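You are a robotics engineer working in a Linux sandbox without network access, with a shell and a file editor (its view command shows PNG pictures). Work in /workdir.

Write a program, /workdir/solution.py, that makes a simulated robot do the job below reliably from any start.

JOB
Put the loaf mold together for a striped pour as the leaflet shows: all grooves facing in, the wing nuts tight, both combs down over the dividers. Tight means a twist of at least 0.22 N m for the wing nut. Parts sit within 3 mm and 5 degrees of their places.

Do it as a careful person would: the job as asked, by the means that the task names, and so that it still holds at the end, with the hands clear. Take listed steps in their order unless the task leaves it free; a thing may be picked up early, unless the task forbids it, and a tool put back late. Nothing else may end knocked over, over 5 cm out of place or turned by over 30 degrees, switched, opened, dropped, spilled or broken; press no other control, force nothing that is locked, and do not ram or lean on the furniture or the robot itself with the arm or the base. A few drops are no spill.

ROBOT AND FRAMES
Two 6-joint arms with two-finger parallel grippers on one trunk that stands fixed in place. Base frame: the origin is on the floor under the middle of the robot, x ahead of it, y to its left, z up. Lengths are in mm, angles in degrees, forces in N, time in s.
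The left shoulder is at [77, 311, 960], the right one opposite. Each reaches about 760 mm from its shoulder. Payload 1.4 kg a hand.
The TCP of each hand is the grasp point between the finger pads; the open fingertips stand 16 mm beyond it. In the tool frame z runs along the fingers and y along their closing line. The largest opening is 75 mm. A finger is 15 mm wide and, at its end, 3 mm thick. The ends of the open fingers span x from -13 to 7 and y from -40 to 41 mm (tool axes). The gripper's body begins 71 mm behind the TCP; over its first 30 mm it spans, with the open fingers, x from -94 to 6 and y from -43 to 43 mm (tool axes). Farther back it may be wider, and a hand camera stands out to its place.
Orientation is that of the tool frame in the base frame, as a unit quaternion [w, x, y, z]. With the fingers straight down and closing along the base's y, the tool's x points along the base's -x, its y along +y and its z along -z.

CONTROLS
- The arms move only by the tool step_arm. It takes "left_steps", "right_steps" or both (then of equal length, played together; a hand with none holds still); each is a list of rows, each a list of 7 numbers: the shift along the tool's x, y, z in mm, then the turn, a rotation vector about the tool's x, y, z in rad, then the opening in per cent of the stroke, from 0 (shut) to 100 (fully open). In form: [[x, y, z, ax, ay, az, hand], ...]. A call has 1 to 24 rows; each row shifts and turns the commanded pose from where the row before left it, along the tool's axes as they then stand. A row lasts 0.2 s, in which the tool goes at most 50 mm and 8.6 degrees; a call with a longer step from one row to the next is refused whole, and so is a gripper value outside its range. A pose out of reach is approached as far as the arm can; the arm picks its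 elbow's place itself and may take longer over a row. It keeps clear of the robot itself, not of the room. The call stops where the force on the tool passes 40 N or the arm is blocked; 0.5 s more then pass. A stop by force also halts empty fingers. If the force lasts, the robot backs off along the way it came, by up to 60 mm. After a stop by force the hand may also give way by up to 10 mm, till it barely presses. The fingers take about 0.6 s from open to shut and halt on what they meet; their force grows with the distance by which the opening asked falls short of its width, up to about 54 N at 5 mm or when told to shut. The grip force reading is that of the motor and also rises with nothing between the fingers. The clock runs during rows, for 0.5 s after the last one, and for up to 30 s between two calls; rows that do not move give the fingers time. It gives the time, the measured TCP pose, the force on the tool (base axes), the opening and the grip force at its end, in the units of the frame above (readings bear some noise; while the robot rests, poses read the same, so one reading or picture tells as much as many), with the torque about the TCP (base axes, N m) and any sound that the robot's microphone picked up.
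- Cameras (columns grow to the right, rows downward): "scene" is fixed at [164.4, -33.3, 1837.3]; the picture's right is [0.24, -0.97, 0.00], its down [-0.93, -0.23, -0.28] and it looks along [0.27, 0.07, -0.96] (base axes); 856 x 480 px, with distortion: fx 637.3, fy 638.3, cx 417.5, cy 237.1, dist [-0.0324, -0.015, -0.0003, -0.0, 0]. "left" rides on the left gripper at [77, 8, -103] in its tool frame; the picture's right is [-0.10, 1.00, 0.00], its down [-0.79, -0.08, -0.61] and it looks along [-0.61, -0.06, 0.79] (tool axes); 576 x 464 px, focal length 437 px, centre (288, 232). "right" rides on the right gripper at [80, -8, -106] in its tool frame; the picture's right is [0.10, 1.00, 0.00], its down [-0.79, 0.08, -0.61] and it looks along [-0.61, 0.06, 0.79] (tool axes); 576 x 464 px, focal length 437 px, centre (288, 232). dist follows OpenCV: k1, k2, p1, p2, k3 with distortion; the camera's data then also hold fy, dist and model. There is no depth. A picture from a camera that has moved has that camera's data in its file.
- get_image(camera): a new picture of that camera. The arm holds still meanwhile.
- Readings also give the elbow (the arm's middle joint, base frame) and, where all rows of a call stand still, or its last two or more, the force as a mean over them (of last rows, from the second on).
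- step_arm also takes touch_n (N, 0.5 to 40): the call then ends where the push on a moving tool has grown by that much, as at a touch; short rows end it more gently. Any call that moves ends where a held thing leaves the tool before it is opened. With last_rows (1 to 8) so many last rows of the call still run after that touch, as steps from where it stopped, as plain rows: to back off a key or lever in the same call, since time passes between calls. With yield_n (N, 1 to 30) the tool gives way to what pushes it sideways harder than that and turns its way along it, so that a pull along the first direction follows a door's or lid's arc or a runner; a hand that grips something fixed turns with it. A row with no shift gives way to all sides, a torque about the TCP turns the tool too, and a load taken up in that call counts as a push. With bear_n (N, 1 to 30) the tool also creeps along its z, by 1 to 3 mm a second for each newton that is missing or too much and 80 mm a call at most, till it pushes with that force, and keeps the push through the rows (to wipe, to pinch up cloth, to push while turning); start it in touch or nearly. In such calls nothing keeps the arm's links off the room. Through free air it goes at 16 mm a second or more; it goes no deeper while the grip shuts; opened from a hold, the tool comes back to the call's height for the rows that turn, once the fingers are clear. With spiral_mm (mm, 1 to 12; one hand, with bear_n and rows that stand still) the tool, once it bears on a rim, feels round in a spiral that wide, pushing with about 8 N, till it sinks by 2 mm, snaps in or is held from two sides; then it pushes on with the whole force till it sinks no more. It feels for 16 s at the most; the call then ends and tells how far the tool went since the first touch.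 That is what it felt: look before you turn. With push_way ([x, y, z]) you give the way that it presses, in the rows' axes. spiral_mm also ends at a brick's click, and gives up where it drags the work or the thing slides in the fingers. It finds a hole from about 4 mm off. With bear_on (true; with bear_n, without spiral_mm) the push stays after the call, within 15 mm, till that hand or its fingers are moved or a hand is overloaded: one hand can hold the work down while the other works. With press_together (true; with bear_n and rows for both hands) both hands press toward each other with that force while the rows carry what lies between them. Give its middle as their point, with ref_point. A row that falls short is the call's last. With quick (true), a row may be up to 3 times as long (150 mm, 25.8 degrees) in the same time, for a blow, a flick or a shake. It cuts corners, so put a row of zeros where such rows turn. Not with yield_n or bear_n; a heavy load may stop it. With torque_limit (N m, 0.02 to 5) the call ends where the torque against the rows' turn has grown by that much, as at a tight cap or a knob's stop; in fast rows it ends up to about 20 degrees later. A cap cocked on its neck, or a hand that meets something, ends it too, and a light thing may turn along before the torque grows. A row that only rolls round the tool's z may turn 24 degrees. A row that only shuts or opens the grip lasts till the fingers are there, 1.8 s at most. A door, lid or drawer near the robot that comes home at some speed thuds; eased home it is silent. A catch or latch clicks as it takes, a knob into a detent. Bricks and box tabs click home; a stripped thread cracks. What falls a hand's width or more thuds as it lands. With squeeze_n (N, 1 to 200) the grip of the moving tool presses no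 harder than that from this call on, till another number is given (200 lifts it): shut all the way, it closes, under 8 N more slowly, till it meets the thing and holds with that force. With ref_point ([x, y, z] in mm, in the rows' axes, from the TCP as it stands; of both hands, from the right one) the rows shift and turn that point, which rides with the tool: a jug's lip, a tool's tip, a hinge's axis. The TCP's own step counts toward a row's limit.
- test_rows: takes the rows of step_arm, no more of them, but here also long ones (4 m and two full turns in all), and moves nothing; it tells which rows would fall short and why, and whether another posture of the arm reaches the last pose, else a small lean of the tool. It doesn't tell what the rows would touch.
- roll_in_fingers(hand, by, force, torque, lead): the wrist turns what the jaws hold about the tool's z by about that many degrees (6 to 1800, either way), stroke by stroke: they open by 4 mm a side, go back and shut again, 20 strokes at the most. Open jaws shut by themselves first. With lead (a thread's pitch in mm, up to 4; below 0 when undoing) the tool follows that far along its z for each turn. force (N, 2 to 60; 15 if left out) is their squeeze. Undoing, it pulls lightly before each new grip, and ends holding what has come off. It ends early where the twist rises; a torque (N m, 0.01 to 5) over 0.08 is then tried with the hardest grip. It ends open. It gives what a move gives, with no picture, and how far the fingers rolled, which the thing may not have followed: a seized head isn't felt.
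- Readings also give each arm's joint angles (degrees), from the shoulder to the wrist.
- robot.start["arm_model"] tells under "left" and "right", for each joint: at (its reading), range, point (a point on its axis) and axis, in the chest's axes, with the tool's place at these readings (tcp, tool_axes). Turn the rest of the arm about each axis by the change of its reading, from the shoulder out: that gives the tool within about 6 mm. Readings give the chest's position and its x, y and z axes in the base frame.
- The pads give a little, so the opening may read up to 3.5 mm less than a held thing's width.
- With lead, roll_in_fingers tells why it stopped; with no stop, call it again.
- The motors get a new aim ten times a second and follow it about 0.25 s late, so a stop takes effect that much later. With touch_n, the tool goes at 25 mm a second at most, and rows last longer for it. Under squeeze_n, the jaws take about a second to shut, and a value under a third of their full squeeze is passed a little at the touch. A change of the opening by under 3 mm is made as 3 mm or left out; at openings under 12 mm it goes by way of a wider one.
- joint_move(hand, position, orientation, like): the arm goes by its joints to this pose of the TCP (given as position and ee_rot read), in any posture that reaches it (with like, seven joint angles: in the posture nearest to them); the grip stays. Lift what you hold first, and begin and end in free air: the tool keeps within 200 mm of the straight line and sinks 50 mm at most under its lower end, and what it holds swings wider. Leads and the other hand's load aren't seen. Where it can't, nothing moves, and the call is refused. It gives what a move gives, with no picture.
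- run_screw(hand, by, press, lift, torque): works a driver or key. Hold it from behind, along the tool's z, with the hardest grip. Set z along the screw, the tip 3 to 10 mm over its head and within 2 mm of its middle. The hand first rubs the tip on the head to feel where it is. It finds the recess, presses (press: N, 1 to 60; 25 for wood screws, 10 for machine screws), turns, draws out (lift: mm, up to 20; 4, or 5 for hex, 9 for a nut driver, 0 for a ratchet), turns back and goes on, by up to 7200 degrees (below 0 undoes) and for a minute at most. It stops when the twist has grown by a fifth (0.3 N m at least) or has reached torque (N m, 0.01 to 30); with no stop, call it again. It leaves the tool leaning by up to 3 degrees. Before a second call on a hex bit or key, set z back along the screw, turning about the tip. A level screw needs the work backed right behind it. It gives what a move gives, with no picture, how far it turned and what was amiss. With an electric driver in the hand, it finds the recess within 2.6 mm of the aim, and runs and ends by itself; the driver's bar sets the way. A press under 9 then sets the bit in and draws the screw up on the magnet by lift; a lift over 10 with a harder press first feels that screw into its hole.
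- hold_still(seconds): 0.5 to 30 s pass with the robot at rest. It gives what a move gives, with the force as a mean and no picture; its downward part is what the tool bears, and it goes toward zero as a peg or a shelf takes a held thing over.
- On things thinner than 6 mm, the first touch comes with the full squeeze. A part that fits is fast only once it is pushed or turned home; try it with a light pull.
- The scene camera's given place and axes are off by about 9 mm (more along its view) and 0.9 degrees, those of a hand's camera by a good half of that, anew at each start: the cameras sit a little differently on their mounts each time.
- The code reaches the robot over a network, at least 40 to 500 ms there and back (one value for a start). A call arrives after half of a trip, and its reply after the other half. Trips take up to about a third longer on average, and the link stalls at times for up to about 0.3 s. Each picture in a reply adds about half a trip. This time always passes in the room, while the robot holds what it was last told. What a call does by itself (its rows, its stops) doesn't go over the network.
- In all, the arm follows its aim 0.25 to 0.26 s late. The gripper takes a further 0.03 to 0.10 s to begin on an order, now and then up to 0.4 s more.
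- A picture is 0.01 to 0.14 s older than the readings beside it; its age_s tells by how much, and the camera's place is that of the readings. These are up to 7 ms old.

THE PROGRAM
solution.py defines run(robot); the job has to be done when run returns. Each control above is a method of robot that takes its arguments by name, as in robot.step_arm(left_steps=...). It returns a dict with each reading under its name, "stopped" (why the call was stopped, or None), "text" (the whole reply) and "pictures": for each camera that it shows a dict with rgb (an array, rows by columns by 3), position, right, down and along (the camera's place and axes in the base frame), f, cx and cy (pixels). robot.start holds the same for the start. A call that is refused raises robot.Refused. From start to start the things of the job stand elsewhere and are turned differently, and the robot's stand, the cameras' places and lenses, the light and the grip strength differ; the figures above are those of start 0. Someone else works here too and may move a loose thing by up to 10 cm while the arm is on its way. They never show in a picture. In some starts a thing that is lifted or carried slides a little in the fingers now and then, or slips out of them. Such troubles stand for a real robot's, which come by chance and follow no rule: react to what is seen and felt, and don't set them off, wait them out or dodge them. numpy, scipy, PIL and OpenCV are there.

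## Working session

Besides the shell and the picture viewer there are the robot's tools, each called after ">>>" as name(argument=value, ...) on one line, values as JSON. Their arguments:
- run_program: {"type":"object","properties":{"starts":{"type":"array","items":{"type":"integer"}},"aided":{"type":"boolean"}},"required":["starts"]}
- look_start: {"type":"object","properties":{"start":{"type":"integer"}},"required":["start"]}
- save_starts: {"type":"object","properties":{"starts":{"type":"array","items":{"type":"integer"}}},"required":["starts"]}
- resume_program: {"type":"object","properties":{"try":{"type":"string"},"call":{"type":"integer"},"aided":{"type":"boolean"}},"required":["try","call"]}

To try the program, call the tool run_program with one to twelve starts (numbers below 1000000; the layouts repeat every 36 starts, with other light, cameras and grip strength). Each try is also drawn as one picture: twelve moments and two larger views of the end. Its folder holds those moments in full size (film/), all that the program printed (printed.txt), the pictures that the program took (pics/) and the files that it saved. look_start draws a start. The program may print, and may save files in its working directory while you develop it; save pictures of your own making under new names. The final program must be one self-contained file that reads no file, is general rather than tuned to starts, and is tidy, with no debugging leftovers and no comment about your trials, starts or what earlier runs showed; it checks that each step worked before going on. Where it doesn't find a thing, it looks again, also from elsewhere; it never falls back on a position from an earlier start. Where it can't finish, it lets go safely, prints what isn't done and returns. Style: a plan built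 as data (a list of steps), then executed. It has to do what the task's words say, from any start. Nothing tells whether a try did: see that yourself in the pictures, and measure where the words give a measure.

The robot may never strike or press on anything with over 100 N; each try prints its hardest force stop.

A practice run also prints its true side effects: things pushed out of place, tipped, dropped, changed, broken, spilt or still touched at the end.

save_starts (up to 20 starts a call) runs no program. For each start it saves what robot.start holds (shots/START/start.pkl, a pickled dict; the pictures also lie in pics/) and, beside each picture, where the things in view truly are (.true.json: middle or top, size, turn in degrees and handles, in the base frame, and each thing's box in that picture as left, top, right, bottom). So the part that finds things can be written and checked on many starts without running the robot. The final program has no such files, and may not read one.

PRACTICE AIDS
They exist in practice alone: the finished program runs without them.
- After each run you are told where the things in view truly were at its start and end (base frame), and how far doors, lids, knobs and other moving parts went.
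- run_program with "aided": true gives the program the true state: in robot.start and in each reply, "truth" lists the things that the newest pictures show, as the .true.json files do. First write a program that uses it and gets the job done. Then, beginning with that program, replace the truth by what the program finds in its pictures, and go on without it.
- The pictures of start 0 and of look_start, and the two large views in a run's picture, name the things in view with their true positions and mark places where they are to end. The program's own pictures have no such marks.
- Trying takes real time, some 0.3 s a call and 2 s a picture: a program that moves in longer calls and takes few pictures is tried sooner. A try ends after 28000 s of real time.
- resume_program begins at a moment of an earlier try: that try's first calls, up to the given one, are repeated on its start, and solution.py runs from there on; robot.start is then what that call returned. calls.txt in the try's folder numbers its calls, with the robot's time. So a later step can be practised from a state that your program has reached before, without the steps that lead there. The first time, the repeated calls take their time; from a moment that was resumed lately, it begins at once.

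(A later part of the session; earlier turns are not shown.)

```bash
cd /workdir; wc -l src/*.py; cat src/h_hands.py
```

```text
   189 src/a_kin.py
   185 src/b_shapes.py
   303 src/c_fit.py
   182 src/d_belief.py
   155 src/e_space.py
   236 src/f_cell.py
   205 src/g_plan.py
   224 src/h_hands.py
   127 src/i_fitting.py
   174 src/j_nuts.py
   132 src/k_base.py
   309 src/l_survey.py
   172 src/z_job.py
  2593 total


# ---------------------------------------------------------------- handling

SQUEEZE = {'nut': 18, 'wings': 30, 'base': 20}
CLIP_HIGH = 30.0


def holds(gap, width):
    return abs(gap - width + 0.5) < min(4.0, 0.75 * width)


class Lost(Trouble):
    """A thing is not where it was believed to be."""

    def __init__(self, thing):
        super().__init__(f'lost sight of a {thing.kind}')
        self.thing = thing


class Hands(Cell):
    """Reaching, watching, taking and putting down."""

    def mark_clips(self):
        """The clips that hold plates and dividers upright stay behind when these are taken."""
        self.clips = [placed(thing.shape.bounds[None] * [1, 1, 0] + [[-3, -8, 0], [3, 8, CLIP_HIGH]], thing.T)
                      for thing in self.all('plate') + self.all('divider')]

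    def rise(self, arm, height, step=12.0):
        """Go straight up by this much, or as far as the arm can."""
        lift = next(h for h in [*np.arange(height, 0, -10), 0] if not h or slack(arm.tool.solve(shifted(arm.T, h * Z))) > 2)
        if lift:
            self.slide(arm, shifted(arm.T, lift * Z), step)

    def park(self, arm):
        self.travel(arm, arm.tool.solve(frame(TOOL_DOWN, [270, -340 * SIDE[arm.hand], 1030])))

    def reach(self, arm, T, opening=None, onward=(), without=()):
        """Travel to a true pose. The other arm makes way if it is near that pose or those that follow."""
        goals = [arm.tool.solve(pose) for pose in (T, *onward)]
        if min(map(slack, goals)) < 0:
            raise Trouble('a place is out of reach')
        other = self.other(arm)
        if min(separation(arm.boxes(q, opening), other.boxes()) for q in goals) < 30:
            self.park(other)
        try:
            self.travel(arm, goals[0], opening, without)
        except NoWay:
            self.park(other)
            self.travel(arm, goals[0], opening, without)

    def expect(self, arm, *things):
        """Look, and follow these things if they have shifted a little. Gives those that were seen."""
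        view = self.picture(arm)
        matches = self.regard(view)
        for thing in things:
            for mm, degrees in ((3, 3), (9, 10)):
                if thing in matches and not matches[thing].good:
                    matches[thing] = self.follow(view, thing, thing.play(mm, degrees))
        return [thing for thing in things if thing in matches and matches[thing].good]

    def follow(self, view, thing, S):
        """Fit a thing that may have moved by S; the belief changes only if it fits well."""
        before, solids = self.belief.P.copy(), self.solids(thing)
        self.belief.loosen(thing, S)
        found, take = self.belief.measure(view, thing, solids, Trace(view, thing.shape, thing.T, solids))
        found.good = found.support > 0.65 and found.surprise < 25
        note('   follow', thing.kind, round(found.support, 2), found.good and dT(thing.T, found.T))
        if found.good:
            take()
        else:
            self.belief.P = before
        return found

    def viewpoints(self, arm, point, count, keep_clear=(), distance=(150, 330), rise=(15, 75)):
        """Joint readings at which the arm's camera looks at a point."""
        space = Space(arm, np.vstack([self.space(arm).obstacles, *keep_clear]))
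        home, mount, found = heading(shoulder(arm.hand) - point), inv(arm.camera.local), []
        for _ in range(count * 60):
            up = math.radians(self.rng.uniform(*rise))
            way = level(home + self.rng.normal(0, 60)) * math.cos(up) + Z * math.sin(up)
            R = axes_zy(-way, X) @ turn(Z, self.rng.uniform(0, 360)) @ turn(X, -self.rng.uniform(3, 14))
            q = arm.tool.solve(frame(R, point + way * self.rng.uniform(*distance)) @ mount)
            if slack(q) > 5 and space.room(q, STROKE, None, 26) > 25:
                found.append(q)
                if len(found) == count:
                    break
        if space.room(arm.q, STROKE, None, 26) > 20:
            found.append(arm.q)
        return found

    def watch(self, arm, things, points, keep_clear=()):
        """Bring a free hand's camera to where it best tells how these things stand at these points."""
        others = [(gripper_shape(self.other(arm).gap), self.other(arm).T)]
        fingers, prior = gripper_shape(STROKE), np.linalg.inv(spread(2, 2))

        def doubt(q):
            T = arm.tool.place(q)
            arm.lens.camera, total = Thing('camera', T @ arm.camera.local), 0.0
            for thing in things:
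                solids = others + [(fingers, T)] + [(t.shape, t.T) for t in self.things if t is not thing and t.parent]
                trace = Trace(arm.lens, thing.shape, thing.T, solids, 10.0)
                H = prior.copy()
                if trace.count:
                    weight = trace.weight / (1 + 0.16 * np.bincount(trace.edge, trace.weight))[trace.edge]
                    H += (trace.J.T * weight) @ trace.J
                for p in apply(inv(thing.T), points):
                    A = adjoint(frame(None, -p))[:3]
                    total += np.trace(A @ np.linalg.solve(H, A.T))
            return total * (0.7 if q is arm.q else 1 + np.abs(q - arm.q).sum() / 1500)

        for q in sorted(self.viewpoints(arm, np.mean(points, 0), 24, keep_clear), key=doubt)[:4]:
            try:
                if q is not arm.q:
                    self.travel(arm, q, STROKE)
                return True
            except NoWay:
                continue
        return False

    def shut(self, arm, kind):
        if kind == 'nut':
            self.send({arm: [(arm.aim, 0.0)] * 8}, squeeze_n=6)
        self.send({arm: [(arm.aim, 0.0)] * 6}, squeeze_n=SQUEEZE.get(kind, 200))

    def attach(self, arm, thing, grip):
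        """The pads have centred the part between them and, unless it is a nut, squared it."""
        local = inv(arm.T) @ thing.T
        if thing.kind != 'nut':
            across = local[:3, np.abs(local[1, :3]).argmax()]
            local = turned_about(local, rot(np.cross(across * np.sign(across[1]), Y)), 5 * Z)
        local = shifted(local, -apply(local, apply(grip.local, NUT_PAD))[1] * Y)
        self.belief.put(thing, local, arm.tool, spread(0.1, 0.1))
        self.belief.loosen(thing, thing.play(1.5, 4 if thing.kind == 'nut' else 2))
        arm.held, arm.grip, thing.seat = thing, grip, None
        arm.tool.load = KILOGRAMS[thing.kind]

    def detach(self, arm, T, parent, S):
        thing, arm.held, arm.tool.load = arm.held, None, 0.0
        self.belief.put(thing, T if parent is None else inv(parent.T) @ T, parent, S)

    def check_grip(self, arm):
        if not holds(arm.gap, arm.grip.width):
            thing = arm.held
            self.detach(arm, thing.T, None, spread(20, 30))
            raise Lost(thing)

    def grasp(self, arm, thing, grip):
        """Come down over a part, looking on the way, and grip it."""
        thing.failures += 1
        note('TAKE', thing.kind, arm.hand, thing.middle, 'lean', round(math.degrees(math.acos(-(thing.T @ grip.local)[2, 2]))))

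        def above(height):
            return shifted(thing.T @ grip.local, height * Z)

        start = next((h for h in (75, 55) if self.space(arm, alone=True).fits(above(h), grip.opening, 15)), LIFT)
        self.reach(arm, above(start), grip.opening, [above(0)])
        if not self.expect(arm, thing):
            raise Lost(thing)
        for height in [LIFT - 10 * (thing.kind == 'nut')] * (start > LIFT) + [8, 0]:
            if self.slide(arm, above(height), 6.0, free=height > 0, touch_n=7) and apart(arm.T, above(height))[0] > 3:
                note('   blocked', height, dT(above(0), arm.T), feel(self, arm))
                self.slide(arm, above(start))
                raise Trouble(f'the hand is blocked over a {thing.kind}')
            if height:
                self.expect(arm, thing)
        note('   at grip', dT(above(0), arm.T))
        self.shut(arm, thing.kind)
        note('   shut', feel(self, arm))
        if not holds(arm.gap, grip.width):
            self.fingers(arm, grip.opening)
            self.belief.loosen(thing, thing.play(3, 10))
            self.rise(arm, LIFT)
            raise Trouble(f'missed the grip on a {thing.kind}')
        self.attach(arm, thing, grip)
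        thing.failures -= 1

    def take(self, move):
        arm, thing = move.arm, move.thing
        self.grasp(arm, thing, move.grip)
        self.rise(arm, 45 if thing.kind == 'nut' else 55, 8.0)
        note('   lifted', feel(self, arm))
        self.check_grip(arm)
        self.expect(arm, thing)
        note('   in hand', dT(inv(move.grip.local), thing.local))

    def carry(self, arm, T, onward=()):
        """Bring the held part to T and see how it now sits in the hand."""
        thing = arm.held
        try:
            self.reach(arm, T @ inv(thing.local), None, [pose @ inv(thing.local) for pose in onward])
        finally:
            self.check_grip(arm)
        self.belief.loosen(thing, thing.play(0.7, 1))
        self.expect(arm, thing)

    def lower(self, arm, T, step=8.0, **options):
        """Move the held part straight to T."""
        stopped = self.slide(arm, T @ inv(arm.held.local), step, **options)
        self.check_grip(arm)
        return stopped

    def let_go(self, arm, T, parent, S):
        self.detach(arm, T, parent, S)
        self.go({arm: [arm.q]}, free=False)
        self.fingers(arm, arm.grip.opening, squeeze_n=200)
        self.rise(arm, 55)

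    def put_down(self, move):
        arm, thing = move.arm, move.thing
        note('PUT', thing.kind, move.rest[:3, 3])
        self.carry(arm, shifted(move.pose, LIFT * Z), [move.pose])
        self.lower(arm, shifted(move.pose, 5 * Z))
        self.lower(arm, shifted(move.pose, -2.0 * Z), 2.0, free=False)
        note('   down', dT(move.pose, thing.T), feel(self, arm))
        rest = shifted(move.rest, (thing.T - move.pose)[:3, 3] * [1, 1, 0])
        self.let_go(arm, rest, None, spread(0.5, 0.5))
        self.belief.loosen(thing, thing.play(3, 10) if thing.kind == 'nut' else thing.play(1.5, 2))
        if not self.expect(arm, thing):
            raise Lost(thing)

    def shift(self, move):
        self.take(move)
        self.put_down(move)
```

```bash
cd /workdir; cat src/i_fitting.py src/j_nuts.py
```

```text
# ---------------------------------------------------------------- fitting the parts

def ends(shape, share=0.85):
    return np.array([share * shape.bounds[0, 0] * X, share * shape.bounds[1, 0] * X])


class Fitter(Hands):
    """Puts parts into their seats."""

    def seated(self, kind):
        return [thing for thing in self.all(kind) if thing.seat]

    def goal(self, seat, pose):
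        """Where a part has to come down, given how the parts that guide it truly stand."""
        guides = self.seated(seat.guide)
        if guides:
            def offset(point, guide):
                return (apply(guide.local @ inv(guide.nominal), point) - point) * [1, 1, 0]

            points = apply(pose, ends(SHAPES[seat.kind])) * [1, 1, 0] + WALL_TOP * Z
            a, b = (offset(p, min(guides, key=lambda guide: np.linalg.norm(guide.nominal[:3, 3] - p))) for p in points)
            shift, length = (a + b) / 2, pose[:3, 0]
            if seat.kind == 'comb':
                shift += length * (np.mean([offset(points.mean(0), divider) for divider in self.seated('divider')], 0) - shift) @ length
            pose = shifted(pose @ frame(rot(Z * ((b - a) @ pose[:3, 1]) / np.linalg.norm(points[1] - points[0]))), shift)
        return self.base.T @ pose

    def misfit(self, thing, goal):
        """The largest sideways miss of a part's lower ends, and their heights above the goal."""
        points = ends(thing.shape)
        d = apply(inv(goal) @ thing.T, points) - points
        return float(np.linalg.norm(d[:, :2], axis=1).max()), d[:, 2]

    def look_at_work(self, arm, both=True, thing=None):
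        self.belief.loosen(self.base, self.base.play(0.15, 0.05))
        eyes, thing = (self.other(arm), arm) if both and self.watched else (arm,), thing or arm.held
        return any([thing in self.expect(eye, self.base, thing) for eye in eyes])

    def line_up(self, arm, goal, height, tolerance):
        """Hold the part just above its goal and correct what the cameras show to be off."""
        for attempt in range(4):
            self.lower(arm, shifted(goal(), height * Z), 6.0)
            self.look_at_work(arm, attempt == 0)
            miss, heights = self.misfit(arm.held, goal())
            note('   line up', dT(goal(), arm.held.T), round(miss, 2))
            if miss < tolerance and abs(heights.mean() - height) < 2:
                break

    def stir(self, arm, T, radius, sink=0.0):
        """Lead the held part round T in a widening spiral, and back."""
        hand = T @ inv(arm.held.local)
        offsets = [radius * (k + 5) / 25 * level(50 * k) - sink * k / 20 * Z for k in range(21)] + [-sink * Z]
        waypoints = [arm.tool.solve(shifted(hand, d)) for d in offsets]
        if min(map(slack, waypoints)) < 0:
            raise Trouble('a seat is out of reach')
        self.go({arm: waypoints}, free=False)
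        self.check_grip(arm)

    def engage(self, arm, goal, height):
        """Get the part's lower edge past this height."""
        for attempt in range(6):
            self.line_up(arm, goal, height + 3, 0.6)
            self.lower(arm, shifted(goal(), (height - 5) * Z), 2.0, free=False)
            for radius in (2.5 + 0.4 * attempt, 4.0 + 0.6 * attempt, None):
                self.look_at_work(arm, False)
                heights = self.misfit(arm.held, goal())[1]
                note('   engage', dT(goal(), arm.held.T), heights - height, feel(self, arm))
                if heights.max() < height - 2.0:
                    return
                if radius:
                    self.stir(arm, shifted(goal(), (height - 4) * Z), radius, 2.0)
            self.belief.loosen(arm.held, arm.held.play(0.5, 1))
        raise Trouble(f'a {arm.held.kind} does not go in')

    def bring(self, move, seat, goal):
        """Hold the part over its seat, with the other hand's camera watching."""
        arm, thing = move.arm, move.thing
        self.carry(arm, shifted(goal, (seat.entry + 15) * Z), [goal])
        keep_clear = [arm.boxes(arm.tool.solve(goal @ move.grip.local), move.grip.opening)]
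        points = apply(shifted(goal, seat.entry * Z), ends(thing.shape))
        self.watched = self.watch(self.other(arm), [thing, *(self.seated(seat.guide) or [self.base])], points, keep_clear)
        self.belief.loosen(self.base, self.base.play(0.5, 0.2))
        seen = [self.expect(eye, self.base, thing) for eye in ((self.other(arm), arm) if self.watched else (arm,))]
        if not any(self.base in things for things in seen):
            raise Lost(self.base)

    def insert(self, move, seat):
        arm, thing = move.arm, move.thing
        note('INSERT', seat.name)

        def goal():
            return self.goal(seat, move.pose)

        self.bring(move, seat, goal())
        self.engage(arm, goal, seat.entry)
        self.sink(arm, goal)
        self.centre(arm, lambda: self.base.T @ move.pose @ frame(None, 0.5 * Y * (seat.kind == 'wall')))
        self.let_go(arm, thing.T, self.base, spread([0.6, 0.6, 1.0], 0.5))
        thing.seat, thing.nominal = seat, move.pose
        self.look_at_work(arm, True, thing)
        note('   seated', dT(thing.nominal, thing.local))

    def sink(self, arm, goal):
        """Push the engaged part down to its seat, shaking it where it sticks."""
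        for attempt in range(7):
            self.lower(arm, shifted(goal(), -2 * Z), 4.0, free=False, touch_n=12)
            self.look_at_work(arm, attempt > 0)
            heights = self.misfit(arm.held, goal())[1]
            note('   sunk', dT(goal(), arm.held.T), heights, feel(self, arm))
            if heights.mean() < 2.5:
                return
            self.stir(arm, shifted(goal(), max(heights.mean() - 8, -3) * Z), 2.5 + 0.6 * attempt, 3.0)
        raise Trouble(f'a {arm.held.kind} does not go down')

    def centre(self, arm, goal):
        """Shift the part on its seat to the middle of its play."""
        push = np.zeros(3)
        for _ in range(4):
            off = (arm.held.middle - apply(goal(), arm.held.shape.middle)) * [1, 1, 0]
            note('   centre', off)
            if np.linalg.norm(off) < 0.8:
                break
            push = 0.6 * push - 0.7 * off
            self.lower(arm, shifted(goal(), push - 0.5 * Z), 2.0, free=False)
            self.look_at_work(arm, False)


# ---------------------------------------------------------------- the wing nuts

PITCH, THREAD = 1.0, STUD_TOP - WALL_TOP
WING_OPENING = 50.0
# The twist asked of a tight nut as the motors read it, their friction included.
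TIGHT = 0.45
# Turned this far from the wing tips, the pads hold the hub and bear on the wings like a wrench.
ACROSS_HUB = 80


class Swing:
    """The half turn over which one arm can hold a nut on a stud by its wing tips.

    Rolls count counter-clockwise from the direction away from the shoulder. Far out, the hand leans about the tips."""

    def __init__(self, arm, stud, lean):
        self.arm, self.lean, self.away = arm, lean, heading(stud - shoulder(arm.hand))
        self.low, self.first, self.high, self.cost = -90, 90, 90, math.inf

    def pose(self, foot, roll):
        """The tool frame for a nut whose hub stands at `foot`."""
        lean = -self.lean * math.cos(math.radians(roll))
        return pinch(foot + WING_TIPS, -Z, level(self.away + roll + 90), lean, 9.0, NUT_PAD)

    def roll_for(self, nut, offset):
        """The highest roll that puts the closing line `offset` degrees round from the wings."""
        top = self.high if offset else self.first + 8
        return top - (top + self.away + 90 - offset - heading(nut.T[:3, 0])) % 180

    def rate(self, space, stud):
        rolls, spare = np.arange(-115, 116, 5), []
        for roll in rolls:
            q = self.arm.tool.solve(self.pose(stud, roll))
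            spare.append(slack(q) if slack(q) < 0 or roll % 15 else min(slack(q), space.room(q, WING_OPENING, None, 15)))
        windows = [min(spare[k - 38:k + 1]) for k in range(38, len(rolls))]
        best = int(np.argmax(windows))
        if windows[best] > 2:
            self.first, self.cost = rolls[38 + best] - 5, self.lean / 8 + 15 / windows[best]
            blocked = np.concatenate([[-120], rolls[np.array(spare) <= 2], [120]])
            self.low, self.high = blocked[blocked < self.first].max() + 5, blocked[blocked > self.first].min() - 5
        return self


class NutRunner(Fitter):
    """Starts the nuts on their studs and turns them tight."""

    def swing(self, seat):
        stud, nuts = apply(self.base.T, seat.place), [nut for nut in self.all('nut') if nut.seat is seat]
        spaces = [self.space(arm, nuts, alone=True) for arm in self.arms.values()]
        return cheapest(Swing(space.arm, stud, lean).rate(space, stud) for space in spaces for lean in (0, 8, 16, 24))

    def on_stud(self, nut, seat, yaw, height, S):
        self.belief.put(nut, frame(turn(Z, yaw - heading(self.base.T[:3, 0])), seat.place + height * Z), self.base, S)
        nut.seat = seat

    def start_nut(self, move, seat):
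        """Set the nut on the stud until it is seen to have centred itself on the thread."""
        arm, nut = move.arm, move.thing
        note('START', seat.name)

        def goal():
            return self.base.T @ move.pose @ frame(turn(Z, heading((inv(self.base.T @ move.pose) @ nut.T)[:3, 0])))

        self.bring(move, seat, self.base.T @ move.pose)
        for attempt in range(6):
            self.line_up(arm, goal, 3, 0.7)
            self.lower(arm, shifted(goal(), -3 * Z), 2.0, free=False)
            if attempt:
                self.stir(arm, shifted(goal(), -3 * Z), 1.5 + 0.5 * attempt)
            self.belief.loosen(nut, nut.play(0.5, 8))
            self.look_at_work(arm)
            note('   pressed', dT(self.base.T @ move.pose, nut.T), feel(self, arm))
            off = (inv(goal()) @ nut.T)[:3, 3]
            if np.linalg.norm(off[:2]) < 0.7 and off[2] < 0.2:
                yaw = heading(nut.T[:3, 0])
                self.let_go(arm, nut.T, self.base, spread(1, 1))
                self.on_stud(nut, seat, yaw, -0.7, spread([0.15, 0.15, 0.6], [0.3, 0.3, 10]))
                if not self.look_at_work(arm, True, nut):
                    raise Lost(nut)
                note('   started', dT(move.pose, nut.local))
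                return
        raise Trouble('a nut does not take on its thread')

    def twist_felt(self, arm):
        return float(np.array(self.reply[arm.hand + '_wrist_torque']) @ Z)

    def roll(self, swing, nut, start, end, step, lift=0.0, press=0.0, **options):
        """Lead the hand round the nut from one roll to another. Gives the reason for a stop, or None."""
        rolls = np.linspace(start, end, max(1, math.ceil(abs(end - start) / step)) + 1)[1:]
        foot, arm = nut.T[:3, 3], swing.arm
        heights = [lift * math.sin(math.pi * (roll - start) / (end - start)) if lift else PITCH * (roll - start) / 360 - press for roll in rolls]
        return self.go({arm: [arm.tool.solve(swing.pose(foot + h * Z, roll)) for roll, h in zip(rolls, heights)]}, **options)

    def roll_of(self, swing):
        return wrap(heading(swing.arm.T[:3, 1]) - 90 - swing.away)

    def pinch_nut(self, swing, nut, offset, kind):
        """Shut the fingers on a nut, `offset` degrees round from its wing tips. Gives the roll at which that is."""
        arm, width = swing.arm, 2 * HUB_RADIUS if offset else WING_SPAN
        for attempt in range(6):
            roll = swing.roll_for(nut, offset)
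            if abs(roll - self.roll_of(swing)) > 12:
                self.roll(swing, nut, self.roll_of(swing), roll, 7.5, 4.0, opening=WING_OPENING)
            else:
                self.slide(arm, swing.pose(nut.T[:3, 3], roll), opening=WING_OPENING)
            self.belief.loosen(self.base, self.base.play(0.2, 0.1))
            seen = self.expect(arm, self.base, nut)
            mm = apart(arm.T, swing.pose(nut.T[:3, 3], self.roll_of(swing)))[0]
            skew = wrap(heading(nut.T[:3, 0]) - heading(arm.T[:3, 1]) + offset, 180)
            if (mm < 2.0 and abs(skew) < 9) or attempt >= 3:
                self.shut(arm, kind)
                note('   wings', nut in seen, round(mm, 1), 'skew', round(skew), 'height', round(nut.local[2, 3] - STUD_TOP, 2), 'roll', round(roll), 'gap', arm.gap)
                if abs(arm.gap - width) < 5:
                    return self.roll_of(swing)
                self.fingers(arm, WING_OPENING)
                self.belief.loosen(nut, spread([0, 0, 0.3], [0, 0, 25]))
        raise Trouble('cannot get hold of the wings of a nut')

    def release_nut(self, swing, nut, offset, start):
        arm, turned = swing.arm, start - self.roll_of(swing)
        self.on_stud(nut, nut.seat, heading(arm.T[:3, 1]) - offset, nut.local[2, 3] - STUD_TOP - PITCH * turned / 360,
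                     spread([0.15, 0.15, 0.3], [0.3, 0.3, 8]))
        self.go({arm: [arm.q]}, free=False)
        self.fingers(arm, WING_OPENING, squeeze_n=200)

    def run_down(self, swing, nut):
        """Turn the nut by its wing tips, half a turn at a time, until it bears on the wall."""
        for _ in range(int(2 * THREAD / PITCH) + 10):
            roll = self.pinch_nut(swing, nut, 0, 'wings')
            left = nut.local[2, 3] - WALL_TOP
            stopped = self.roll(swing, nut, roll, max(swing.low + 5, swing.first - 180), 7.5 if left > 1.5 else 4.0,
                                press=2.5 if left > THREAD - 2 else 0.5, free=False, torque_limit=0.25)
            note('   stroke', round(self.roll_of(swing)), feel(self, swing.arm))
            resists = stopped or self.twist_felt(swing.arm) > 0.16
            self.release_nut(swing, nut, 0, roll)
            if resists and left < 1.5:
                return
        raise Trouble('a nut does not run down its thread')

    def wrench(self, swing, nut, offset):
        """Wind the nut on in small steps. True once it bears the twist that counts as tight."""
        arm, tight = swing.arm, False
        if swing.roll_for(nut, offset) < swing.low + 15:
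            return False
        start = self.pinch_nut(swing, nut, offset, 'wrench')
        while not tight and self.roll_of(swing) > max(swing.low, start - (90 if offset else 22)):
            aim = turned_about(arm.aim, turn(Z, -4), nut.T[:3, 3])
            if slack(inverse(arm.hand, aim)) < 0 or self.send({arm: [(aim, 0.0)] * 4}):
                break
            note('      wind', round(self.roll_of(swing), 1), feel(self, arm))
            tight = self.twist_felt(arm) > TIGHT
        self.release_nut(swing, nut, offset - 10 if offset else 0, start)
        return tight

    def tighten(self, seat):
        nut, swing = next(nut for nut in self.all('nut') if nut.seat is seat), self.swing(seat)
        if swing is None:
            raise Trouble(f'{seat.name} cannot be turned from here')
        arm = swing.arm
        note('TIGHTEN', seat.name, arm.hand, swing.lean, swing.low, swing.first, swing.high)
        poses = [swing.pose(nut.T[:3, 3], roll) for roll in range(swing.low, swing.high, 30)]
        self.reach(arm, shifted(swing.pose(nut.T[:3, 3], swing.roll_for(nut, 0)), 22 * Z), WING_OPENING, poses)
        self.expect(arm, self.base, nut)
        for _ in range(3):
            self.run_down(swing, nut)
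            if any(self.wrench(swing, nut, offset) for offset in (ACROSS_HUB, 0, ACROSS_HUB)):
                self.slide(arm, shifted(arm.T, 25 * Z))
                self.belief.loosen(self.base, self.base.play(1, 1))
                self.expect(arm, self.base, nut)
                note('   tight', round(nut.local[2, 3] - WALL_TOP, 2))
                return
        raise Trouble(f'{seat.name} does not get tight')
```

```bash
cd /workdir; cat src/z_job.py src/f_cell.py
```

```text
# ---------------------------------------------------------------- the job

ATTEMPTS = 7
TOLERANCE = 2.4


class Job(Surveyor):
    """The steps of the plan, and getting back on track when one of them goes wrong."""

    def occupant(self, seat):
        return next((thing for thing in self.things if thing.seat is seat), None)

    def loose(self, kind):
        return [thing for thing in self.all(kind) if not thing.parent]

    def stand_nuts(self):
        """Stand up the nuts that can be reached now, clear of where the mold is going to be."""
        self.site = self.choose_site()[0]
        for nut in self.loose('nut') * 2:
            move = not upright(nut.T) and nut.failures < 3 and Planner(self, nut).clear()
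            if move:
                self.shift(move)
        self.site = None

    def fit(self, seat):
        for _ in range(5):
            if self.occupant(seat):
                return
            holder = next((arm for arm in self.arms.values() if arm.held), None)
            planners = [Planner(self, thing) for thing in ([holder.held] if holder else self.loose(seat.kind))]
            if holder:
                move = planners[0].into_seat(holder, holder.grip, seat)
            else:
                move = cheapest(planner.direct(seat) for planner in planners)
                if move:
                    self.take(move)
            if move:
                (self.start_nut if seat.kind == 'nut' else self.insert)(move, seat)
            elif holder:
                self.set_aside(holder)
            else:
                move = cheapest(planner.regrip(seat) for planner in planners) or cheapest(planner.fetch() for planner in planners)
                if move is None:
                    raise Trouble(f'no {seat.kind} can be taken hold of')
                self.shift(move)
        if not self.occupant(seat):
            raise Trouble(f'no {seat.kind} can be brought to its place')

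    def set_aside(self, arm):
        """Put down what the arm holds at a free place."""
        thing = arm.held
        planner, take = Planner(self, thing), Move(0.0, arm, thing, arm.grip, thing.T)
        attitude = np.eye(3) if thing.kind == 'nut' or arm.grip.local[2, 2] < -0.25 else thing.T[:3, :3]
        move = planner.to_table([take], attitude, [take]) or planner.to_table([take], thing.T[:3, :3], [take])
        if move is None:
            raise Trouble(f'no place to put a {thing.kind} down')
        self.put_down(move)

    def errors(self):
        """By how many millimetres each fitted part is off its place."""
        return {thing: apart(thing.local @ frame(None, thing.shape.middle), thing.nominal @ frame(None, thing.shape.middle))[0]
                for thing in self.things if thing.seat and thing.kind != 'nut'}

    def check(self):
        """Look at the finished mold from several sides."""
        for thing in self.errors():
            self.belief.loosen(thing, spread(0.7, 0.3))
        for arm in list(self.arms.values()) * 2:
            self.park(self.other(arm))
            self.examine(apply(self.base.T, MOLD[0, 1] * (CUBE * [1, 1, 0] + Z)), arms=[arm], distance=(250, 380), rise=(45, 88))
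        note('ERRORS', {t.seat.name: round(e, 1) for t, e in self.errors().items()})

    def withdraw(self):
        for arm in self.arms.values():
            self.back_off(arm)
        for arm in self.arms.values():
            self.park(arm)

    def back_off(self, arm):
        """Get the hand, and what it holds, out into free air."""
        self.go({arm: [arm.q]}, free=False)
        if not arm.held and arm.opening < arm.gap + 3:
            self.fingers(arm, min(STROKE, arm.gap + 14), squeeze_n=200)
        for _ in range(4):
            if self.space(arm).room(arm.q, arm.gap, arm.load) > 12:
                break
            self.rise(arm, 30, 8.0)

    def recover(self, trouble):
        """Back off, and find again whatever is not where it was believed to be."""
        lost = [thing for thing in self.things if thing.misses >= 3 and not thing.parent]
        if isinstance(trouble, Lost) and trouble.thing in self.things and trouble.thing not in lost:
            lost.append(trouble.thing)
        if trouble is None and not lost:
            return
        note('RECOVER', trouble, [thing.kind for thing in lost])
        for arm in self.arms.values():
            self.back_off(arm)
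            if arm.held:
                self.check_grip(arm)
        around = lost[0].middle if lost else None
        for thing in lost:
            if thing.kind == 'base':
                self.relocate_base()
            else:
                self.forget(thing)
        if self.all('base') and not len(self.unseen):
            self.search(around=around)

    def relocate_base(self):
        """Find the base, with all that is on it, within a hand's width of where it was."""
        base, start = self.base, self.base.T
        guesses = [shifted(start, (x, y, 0)) for x in range(-90, 91, 45) for y in range(-90, 91, 45)]
        for _ in range(5):
            arm = self.move_to_see(apply(start, base.shape.corners * [1.3, 1.6, 0]), distance=(380, 480), rise=(55, 88))
            view, fits = self.picture(arm), []
            for T in guesses:
                self.belief.put(base, T, None, first_doubt('base', T, 2.5))
                solids = self.solids(base)
                trace = Trace(view, base.shape, T, solids)
                if trace.seen > 30:
                    fits.append((T, self.belief.measure(view, base, solids, trace)[0]))
            fits = [fit for fit in fits if fit[1].support > 0.8 and fit[1].seen > 50]
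            T, found = max(fits, key=lambda fit: fit[1].seen * (fit[1].support - 0.6), default=(start, None))
            self.belief.put(base, T, None, first_doubt('base', T, 15 if found else 0.3))
            if found:
                solids = self.solids(base)
                self.belief.measure(view, base, solids, Trace(view, base.shape, found.T, solids))[1]()
                return
        raise Lost(base)

    def attempt(self, action, *arguments):
        """Carry out one step of the plan. Gives None, or the trouble that could not be overcome."""
        trouble = None
        for _ in range(ATTEMPTS):
            try:
                self.recover(trouble)
                return action(self, *arguments)
            except (Trouble, self.robot.Refused) as error:
                trouble = error
                note('TROUBLE', error)
        return trouble

    def give_up(self):
        for arm in self.arms.values():
            if arm.held and self.attempt(lambda job: arm.held and job.set_aside(arm)):
                self.fingers(arm, STROKE)
        self.attempt(Job.withdraw)


PLAN = [('find the parts', Job.survey),
        ('stand up the wing nuts', Job.stand_nuts),
        ('draw the base within reach', Job.place_base),
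        ('stand up the remaining wing nuts', Job.stand_nuts),
        *[(f'fit {seat.name}', Job.fit, seat) for seat in WALL_SEATS + PLATE_SEATS],
        *[step for seat in NUT_SEATS for step in ((f'start {seat.name}', Job.fit, seat), (f'tighten {seat.name}', Job.tighten, seat))],
        *[(f'fit {seat.name}', Job.fit, seat) for seat in DIVIDER_SEATS + COMB_SEATS],
        ('check the mold', Job.check),
        ('take the hands away', Job.withdraw)]


def run(robot):
    job = Job(robot)
    for index, (_, action, *arguments) in enumerate(PLAN):
        trouble = job.attempt(action, *arguments)
        if trouble:
            job.give_up()
            print(f'Stopped because {trouble}. Not done: ' + ', '.join(step[0] for step in PLAN[index:]))
            return
    print('The mold is together.')


# ---------------------------------------------------------------- moving and looking

class Trouble(Exception):
    """A step did not go as planned."""


class NoWay(Trouble):
    """No clear route was found."""


def read_frame(reply, hand):
    w, x, y, z = reply[hand + '_ee_rot']
    return frame(Rotation.from_quat([x, y, z, w]).as_matrix(), reply[hand + '_position'])


def read_joints(reply, hand):
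    q = inverse(hand, read_frame(reply, hand))
    return np.delete(reply[hand + '_joint angles'], 2) if q is None else q


def scene_view(picture):
    return View(picture, Thing('camera', camera_frame(picture)), colour_cast(picture['rgb']))


class Arm:
    """One arm: where it is, where it was told to be, and what it holds."""

    DEAD_BAND = np.array([0.2, 0.33, 0.22, 0.18, 0.22, 0.2])
    DROOP = np.array([0, 0.7, 0.7, 0.7, 0.7, 0])

    def __init__(self, hand, start, belief):
        self.hand, self.held, self.grip, self.hulls, self.fixes = hand, None, None, {}, 0
        self.tool = belief.add(Tool(hand, read_joints(start, hand)), np.diag(Tool.SPREAD ** 2))
        picture = start['pictures'][hand]
        self.camera = belief.add(Thing('camera', inv(read_frame(start, hand)) @ camera_frame(picture), self.tool), spread(6, 0.3))
        self.casts, self.lens = [colour_cast(picture['rgb'])], Lens(picture, None)
        self.aim, self.opening, self.gap = read_frame(start, hand), STROKE, start[hand + '_finger_gap']

    @property
    def T(self):
        return self.tool.T

    @property
    def q(self):
        return self.tool.q

    @property
    def load(self):
        return None if self.held is None else (self.held.shape, self.held.local)

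    def hull(self, gap):
        if round(gap) not in self.hulls:
            self.hulls[round(gap)] = gripper_shape(round(gap), self.camera.local[:3, 3]).hull
        return self.hulls[round(gap)]

    def boxes(self, q=None, gap=None):
        q = self.q if q is None else q
        T = self.tool.place(q)
        rows = [links(self.hand, q), placed(self.hull(gap or self.gap), T)]
        return np.vstack(rows + ([placed(self.held.shape.hull, T @ self.held.local)] if self.held else []))

    def droop(self, q):
        """By how much the joints hang behind their aim under the load in the hand."""
        T, points, axes = chain(self.hand, q)
        return self.DROOP * self.tool.load * 0.00981 * (np.cross(T[:3, 3] - points, Z) * axes).sum(1)


class Cell:
    """The robot, and what it knows of the table."""

    def __init__(self, robot):
        self.robot, self.belief, self.things = robot, Belief(), []
        self.arms = {hand: Arm(hand, robot.start, self.belief) for hand in SIDE}
        self.reply, self.table, self.rng = robot.start, Table(), np.random.default_rng(0)
        self.clips, self.clues, self.unseen, self.site, self.watched = [], [], NO_BOXES, None, False
        self.table.add(scene_view(robot.start['pictures']['scene']), 1.0)

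    def other(self, arm):
        return self.arms[OTHER[arm.hand]]

    def all(self, kind):
        return [thing for thing in self.things if thing.kind == kind]

    @property
    def base(self):
        return self.all('base')[0]

    def add(self, thing, S):
        self.things.append(thing)
        return self.belief.add(thing, S)

    def forget(self, thing):
        self.things.remove(thing)
        self.belief.remove(thing)

    def obstacles(self, without=()):
        rows = [placed(STAND, np.eye(4)), self.table.boxes(), self.unseen, *self.clips]
        rows += [placed(t.shape.hull, t.T) for t in self.things if t not in without and not t.held]
        return np.vstack(rows)

    def swept(self):
        """The room that the base needs on its way to its site."""
        way = [] if self.site is None else stations(self.base.T, self.site, 30.0)
        return [placed(self.base.shape.hull + [[-8, -8, 0], [8, 8, 0]], T) for T in way]

    def space(self, arm, without=(), alone=False):
        """Free space for an arm; `alone` assumes that the other one has made way."""
        rows = self.obstacles(without)
        if not alone:
            rows = np.vstack([rows, self.other(arm).boxes() + np.array([0] * 3 + [8] * 3 + [0] * 9)])
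        return Space(arm, rows)

    def send(self, orders, **options):
        """Play lists of (commanded frame, opening in mm), one per arm. Gives the reason for a stop, or None."""
        count = max(len(rows) for rows in orders.values())
        for first in range(0, count, 24):
            steps = {}
            for arm, rows in orders.items():
                steps[arm.hand + '_steps'] = []
                for k in range(first, min(first + 24, count)):
                    T, opening = rows[min(k, len(rows) - 1)]
                    steps[arm.hand + '_steps'].append([*map(float, twist(inv(arm.aim) @ T)), float(np.clip(opening / STROKE * 100, 0, 100))])
                    arm.aim, arm.opening = T, opening
            self.reply = self.robot.step_arm(**steps, **options)
            for arm in self.arms.values():
                self.belief.follow(arm.tool, read_joints(self.reply, arm.hand))
                arm.gap = self.reply[arm.hand + '_finger_gap']
            if self.reply['stopped']:
                for arm in orders:
                    arm.aim = read_frame(self.reply, arm.hand)
                return self.reply['stopped']
        return None

    def rows_through(self, arm, waypoints, speed, opening=None):
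        """Rows along joint waypoints, leading each joint by its dead band and its droop. Also gives the last lead."""
        opening = arm.opening if opening is None else opening
        aim = inverse(arm.hand, arm.aim)
        lead = np.clip(aim - arm.q - arm.droop(arm.q), -arm.DEAD_BAND, arm.DEAD_BAND)
        rows, here = [], arm.q
        for q in waypoints:
            share = np.minimum(np.abs(q - here) / 0.12, 1)
            lead = lead + share * (np.sign(q - here) * arm.DEAD_BAND - lead)
            goal = q + lead + arm.droop(q)
            rows += [(T, opening) for T in joint_line(arm.hand, aim, goal, speed)]
            aim, here = goal, q
        return rows, lead

    def go(self, plans, speed=35.0, opening=None, free=True, **options):
        """Move arms through their joint waypoints. In `free` air, whatever they miss by corrects later aims."""
        made = {arm: self.rows_through(arm, waypoints, speed, opening) for arm, waypoints in plans.items()}
        stopped = self.send({arm: rows for arm, (rows, _) in made.items()}, **options)
        for arm, (_, lead) in made.items():
            if free and not stopped:
                arm.aim = between(arm.aim, forward(arm.hand, arm.q + lead + arm.droop(arm.q)), 0.6)
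        return stopped

    def line(self, arm, T, step=12.0):
        """Joint waypoints on the straight way to a true pose."""
        mm, degrees = apart(arm.T, T)
        n = max(1, math.ceil(max(mm / step, degrees / 6)))
        waypoints = [arm.tool.solve(between(arm.T, T, (k + 1) / n)) for k in range(n)]
        if min(slack(q) for q in waypoints) < 0:
            raise Trouble('a straight move leads out of reach')
        return waypoints

    def slide(self, arm, T, step=12.0, opening=None, free=True, **options):
        return self.go({arm: self.line(arm, T, step)}, 35.0, opening, free, **options)

    def travel(self, arm, goal, opening=None, without=()):
        """Go round everything to these joint readings."""
        gap = arm.gap if opening is None else max(arm.gap, opening)
        route = self.space(arm, without).route(arm.q, goal, gap, arm.load)
        if route is None:
            raise NoWay(f'no way for the {arm.hand} arm')
        stopped = self.go({arm: route}, 35.0, opening)
        if stopped:
            raise Trouble(f'the {arm.hand} arm stopped: {stopped}')

    def fingers(self, arm, opening, **options):
        return self.send({arm: [(arm.aim, opening)] * 4}, **options)

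    def solids(self, but=None):
        solids = [(gripper_shape(arm.gap, None), arm.T) for arm in self.arms.values()]
        return solids + [(t.shape, t.T) for t in self.things if t is not but]

    def picture(self, arm):
        picture = self.robot.get_image(camera=arm.hand)['pictures'][arm.hand]
        if len(arm.casts) < 9:
            arm.casts.append(colour_cast(picture['rgb']))
        return View(picture, arm.camera, np.median(arm.casts, 0))

    def check_mount(self, arm, view):
        """The fingers in the picture tell where the camera truly sits."""
        fingers = Thing('fingers', np.eye(4), arm.tool)
        fingers.shape = gripper_shape(arm.gap)
        found, take = self.belief.measure(view, fingers, [], Trace(view, fingers.shape, fingers.T, []))
        if found.support > 0.6:
            take()

    def regard(self, view):
        """Fit everything known that the view shows, the plainest first. Gives each thing's match."""
        solids = self.solids()
        traces = {t: Trace(view, t.shape, t.T, [s for s in solids if s[0] is not t.shape or np.abs(s[1] - t.T).max() > 0]) for t in self.things}
        shown = [t for t in self.things if traces[t].seen > 8]
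        doubts = {t: traces[t].doubt(self.belief.covariance(t, view.camera)) for t in shown}
        matches = {}
        for thing in sorted(shown, key=lambda t: (doubts[t] + 2) / traces[t].seen):
            solids = self.solids(thing)
            trace = Trace(view, thing.shape, thing.T, solids)
            if trace.seen < 8 + 2 * min(10, trace.doubt(self.belief.covariance(thing, view.camera)) if trace.count else 0):
                continue
            found, take = self.belief.measure(view, thing, solids, trace)
            found.good = found.support > 0.55 and found.surprise < 40
            if found.good:
                take()
                thing.misses = 0
            elif found.seen > 25 and found.support < 0.4:
                thing.misses += 1
            matches[thing] = found
        return matches

    def look(self, arm):
        return self.regard(self.picture(arm))


def joint_line(hand, a, b, speed):
    """Tool frames between two sets of joint angles, spaced to suit a row."""
    n = 1
    while True:
        frames = [forward(hand, a + (b - a) * k / n) for k in range(n + 1)]
        worst = max(max(mm / speed, degrees / 8) for mm, degrees in map(apart, frames, frames[1:]))
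        if worst <= 1:
            return frames[1:]
        n = max(n + 1, int(n * min(worst, 4)))
```

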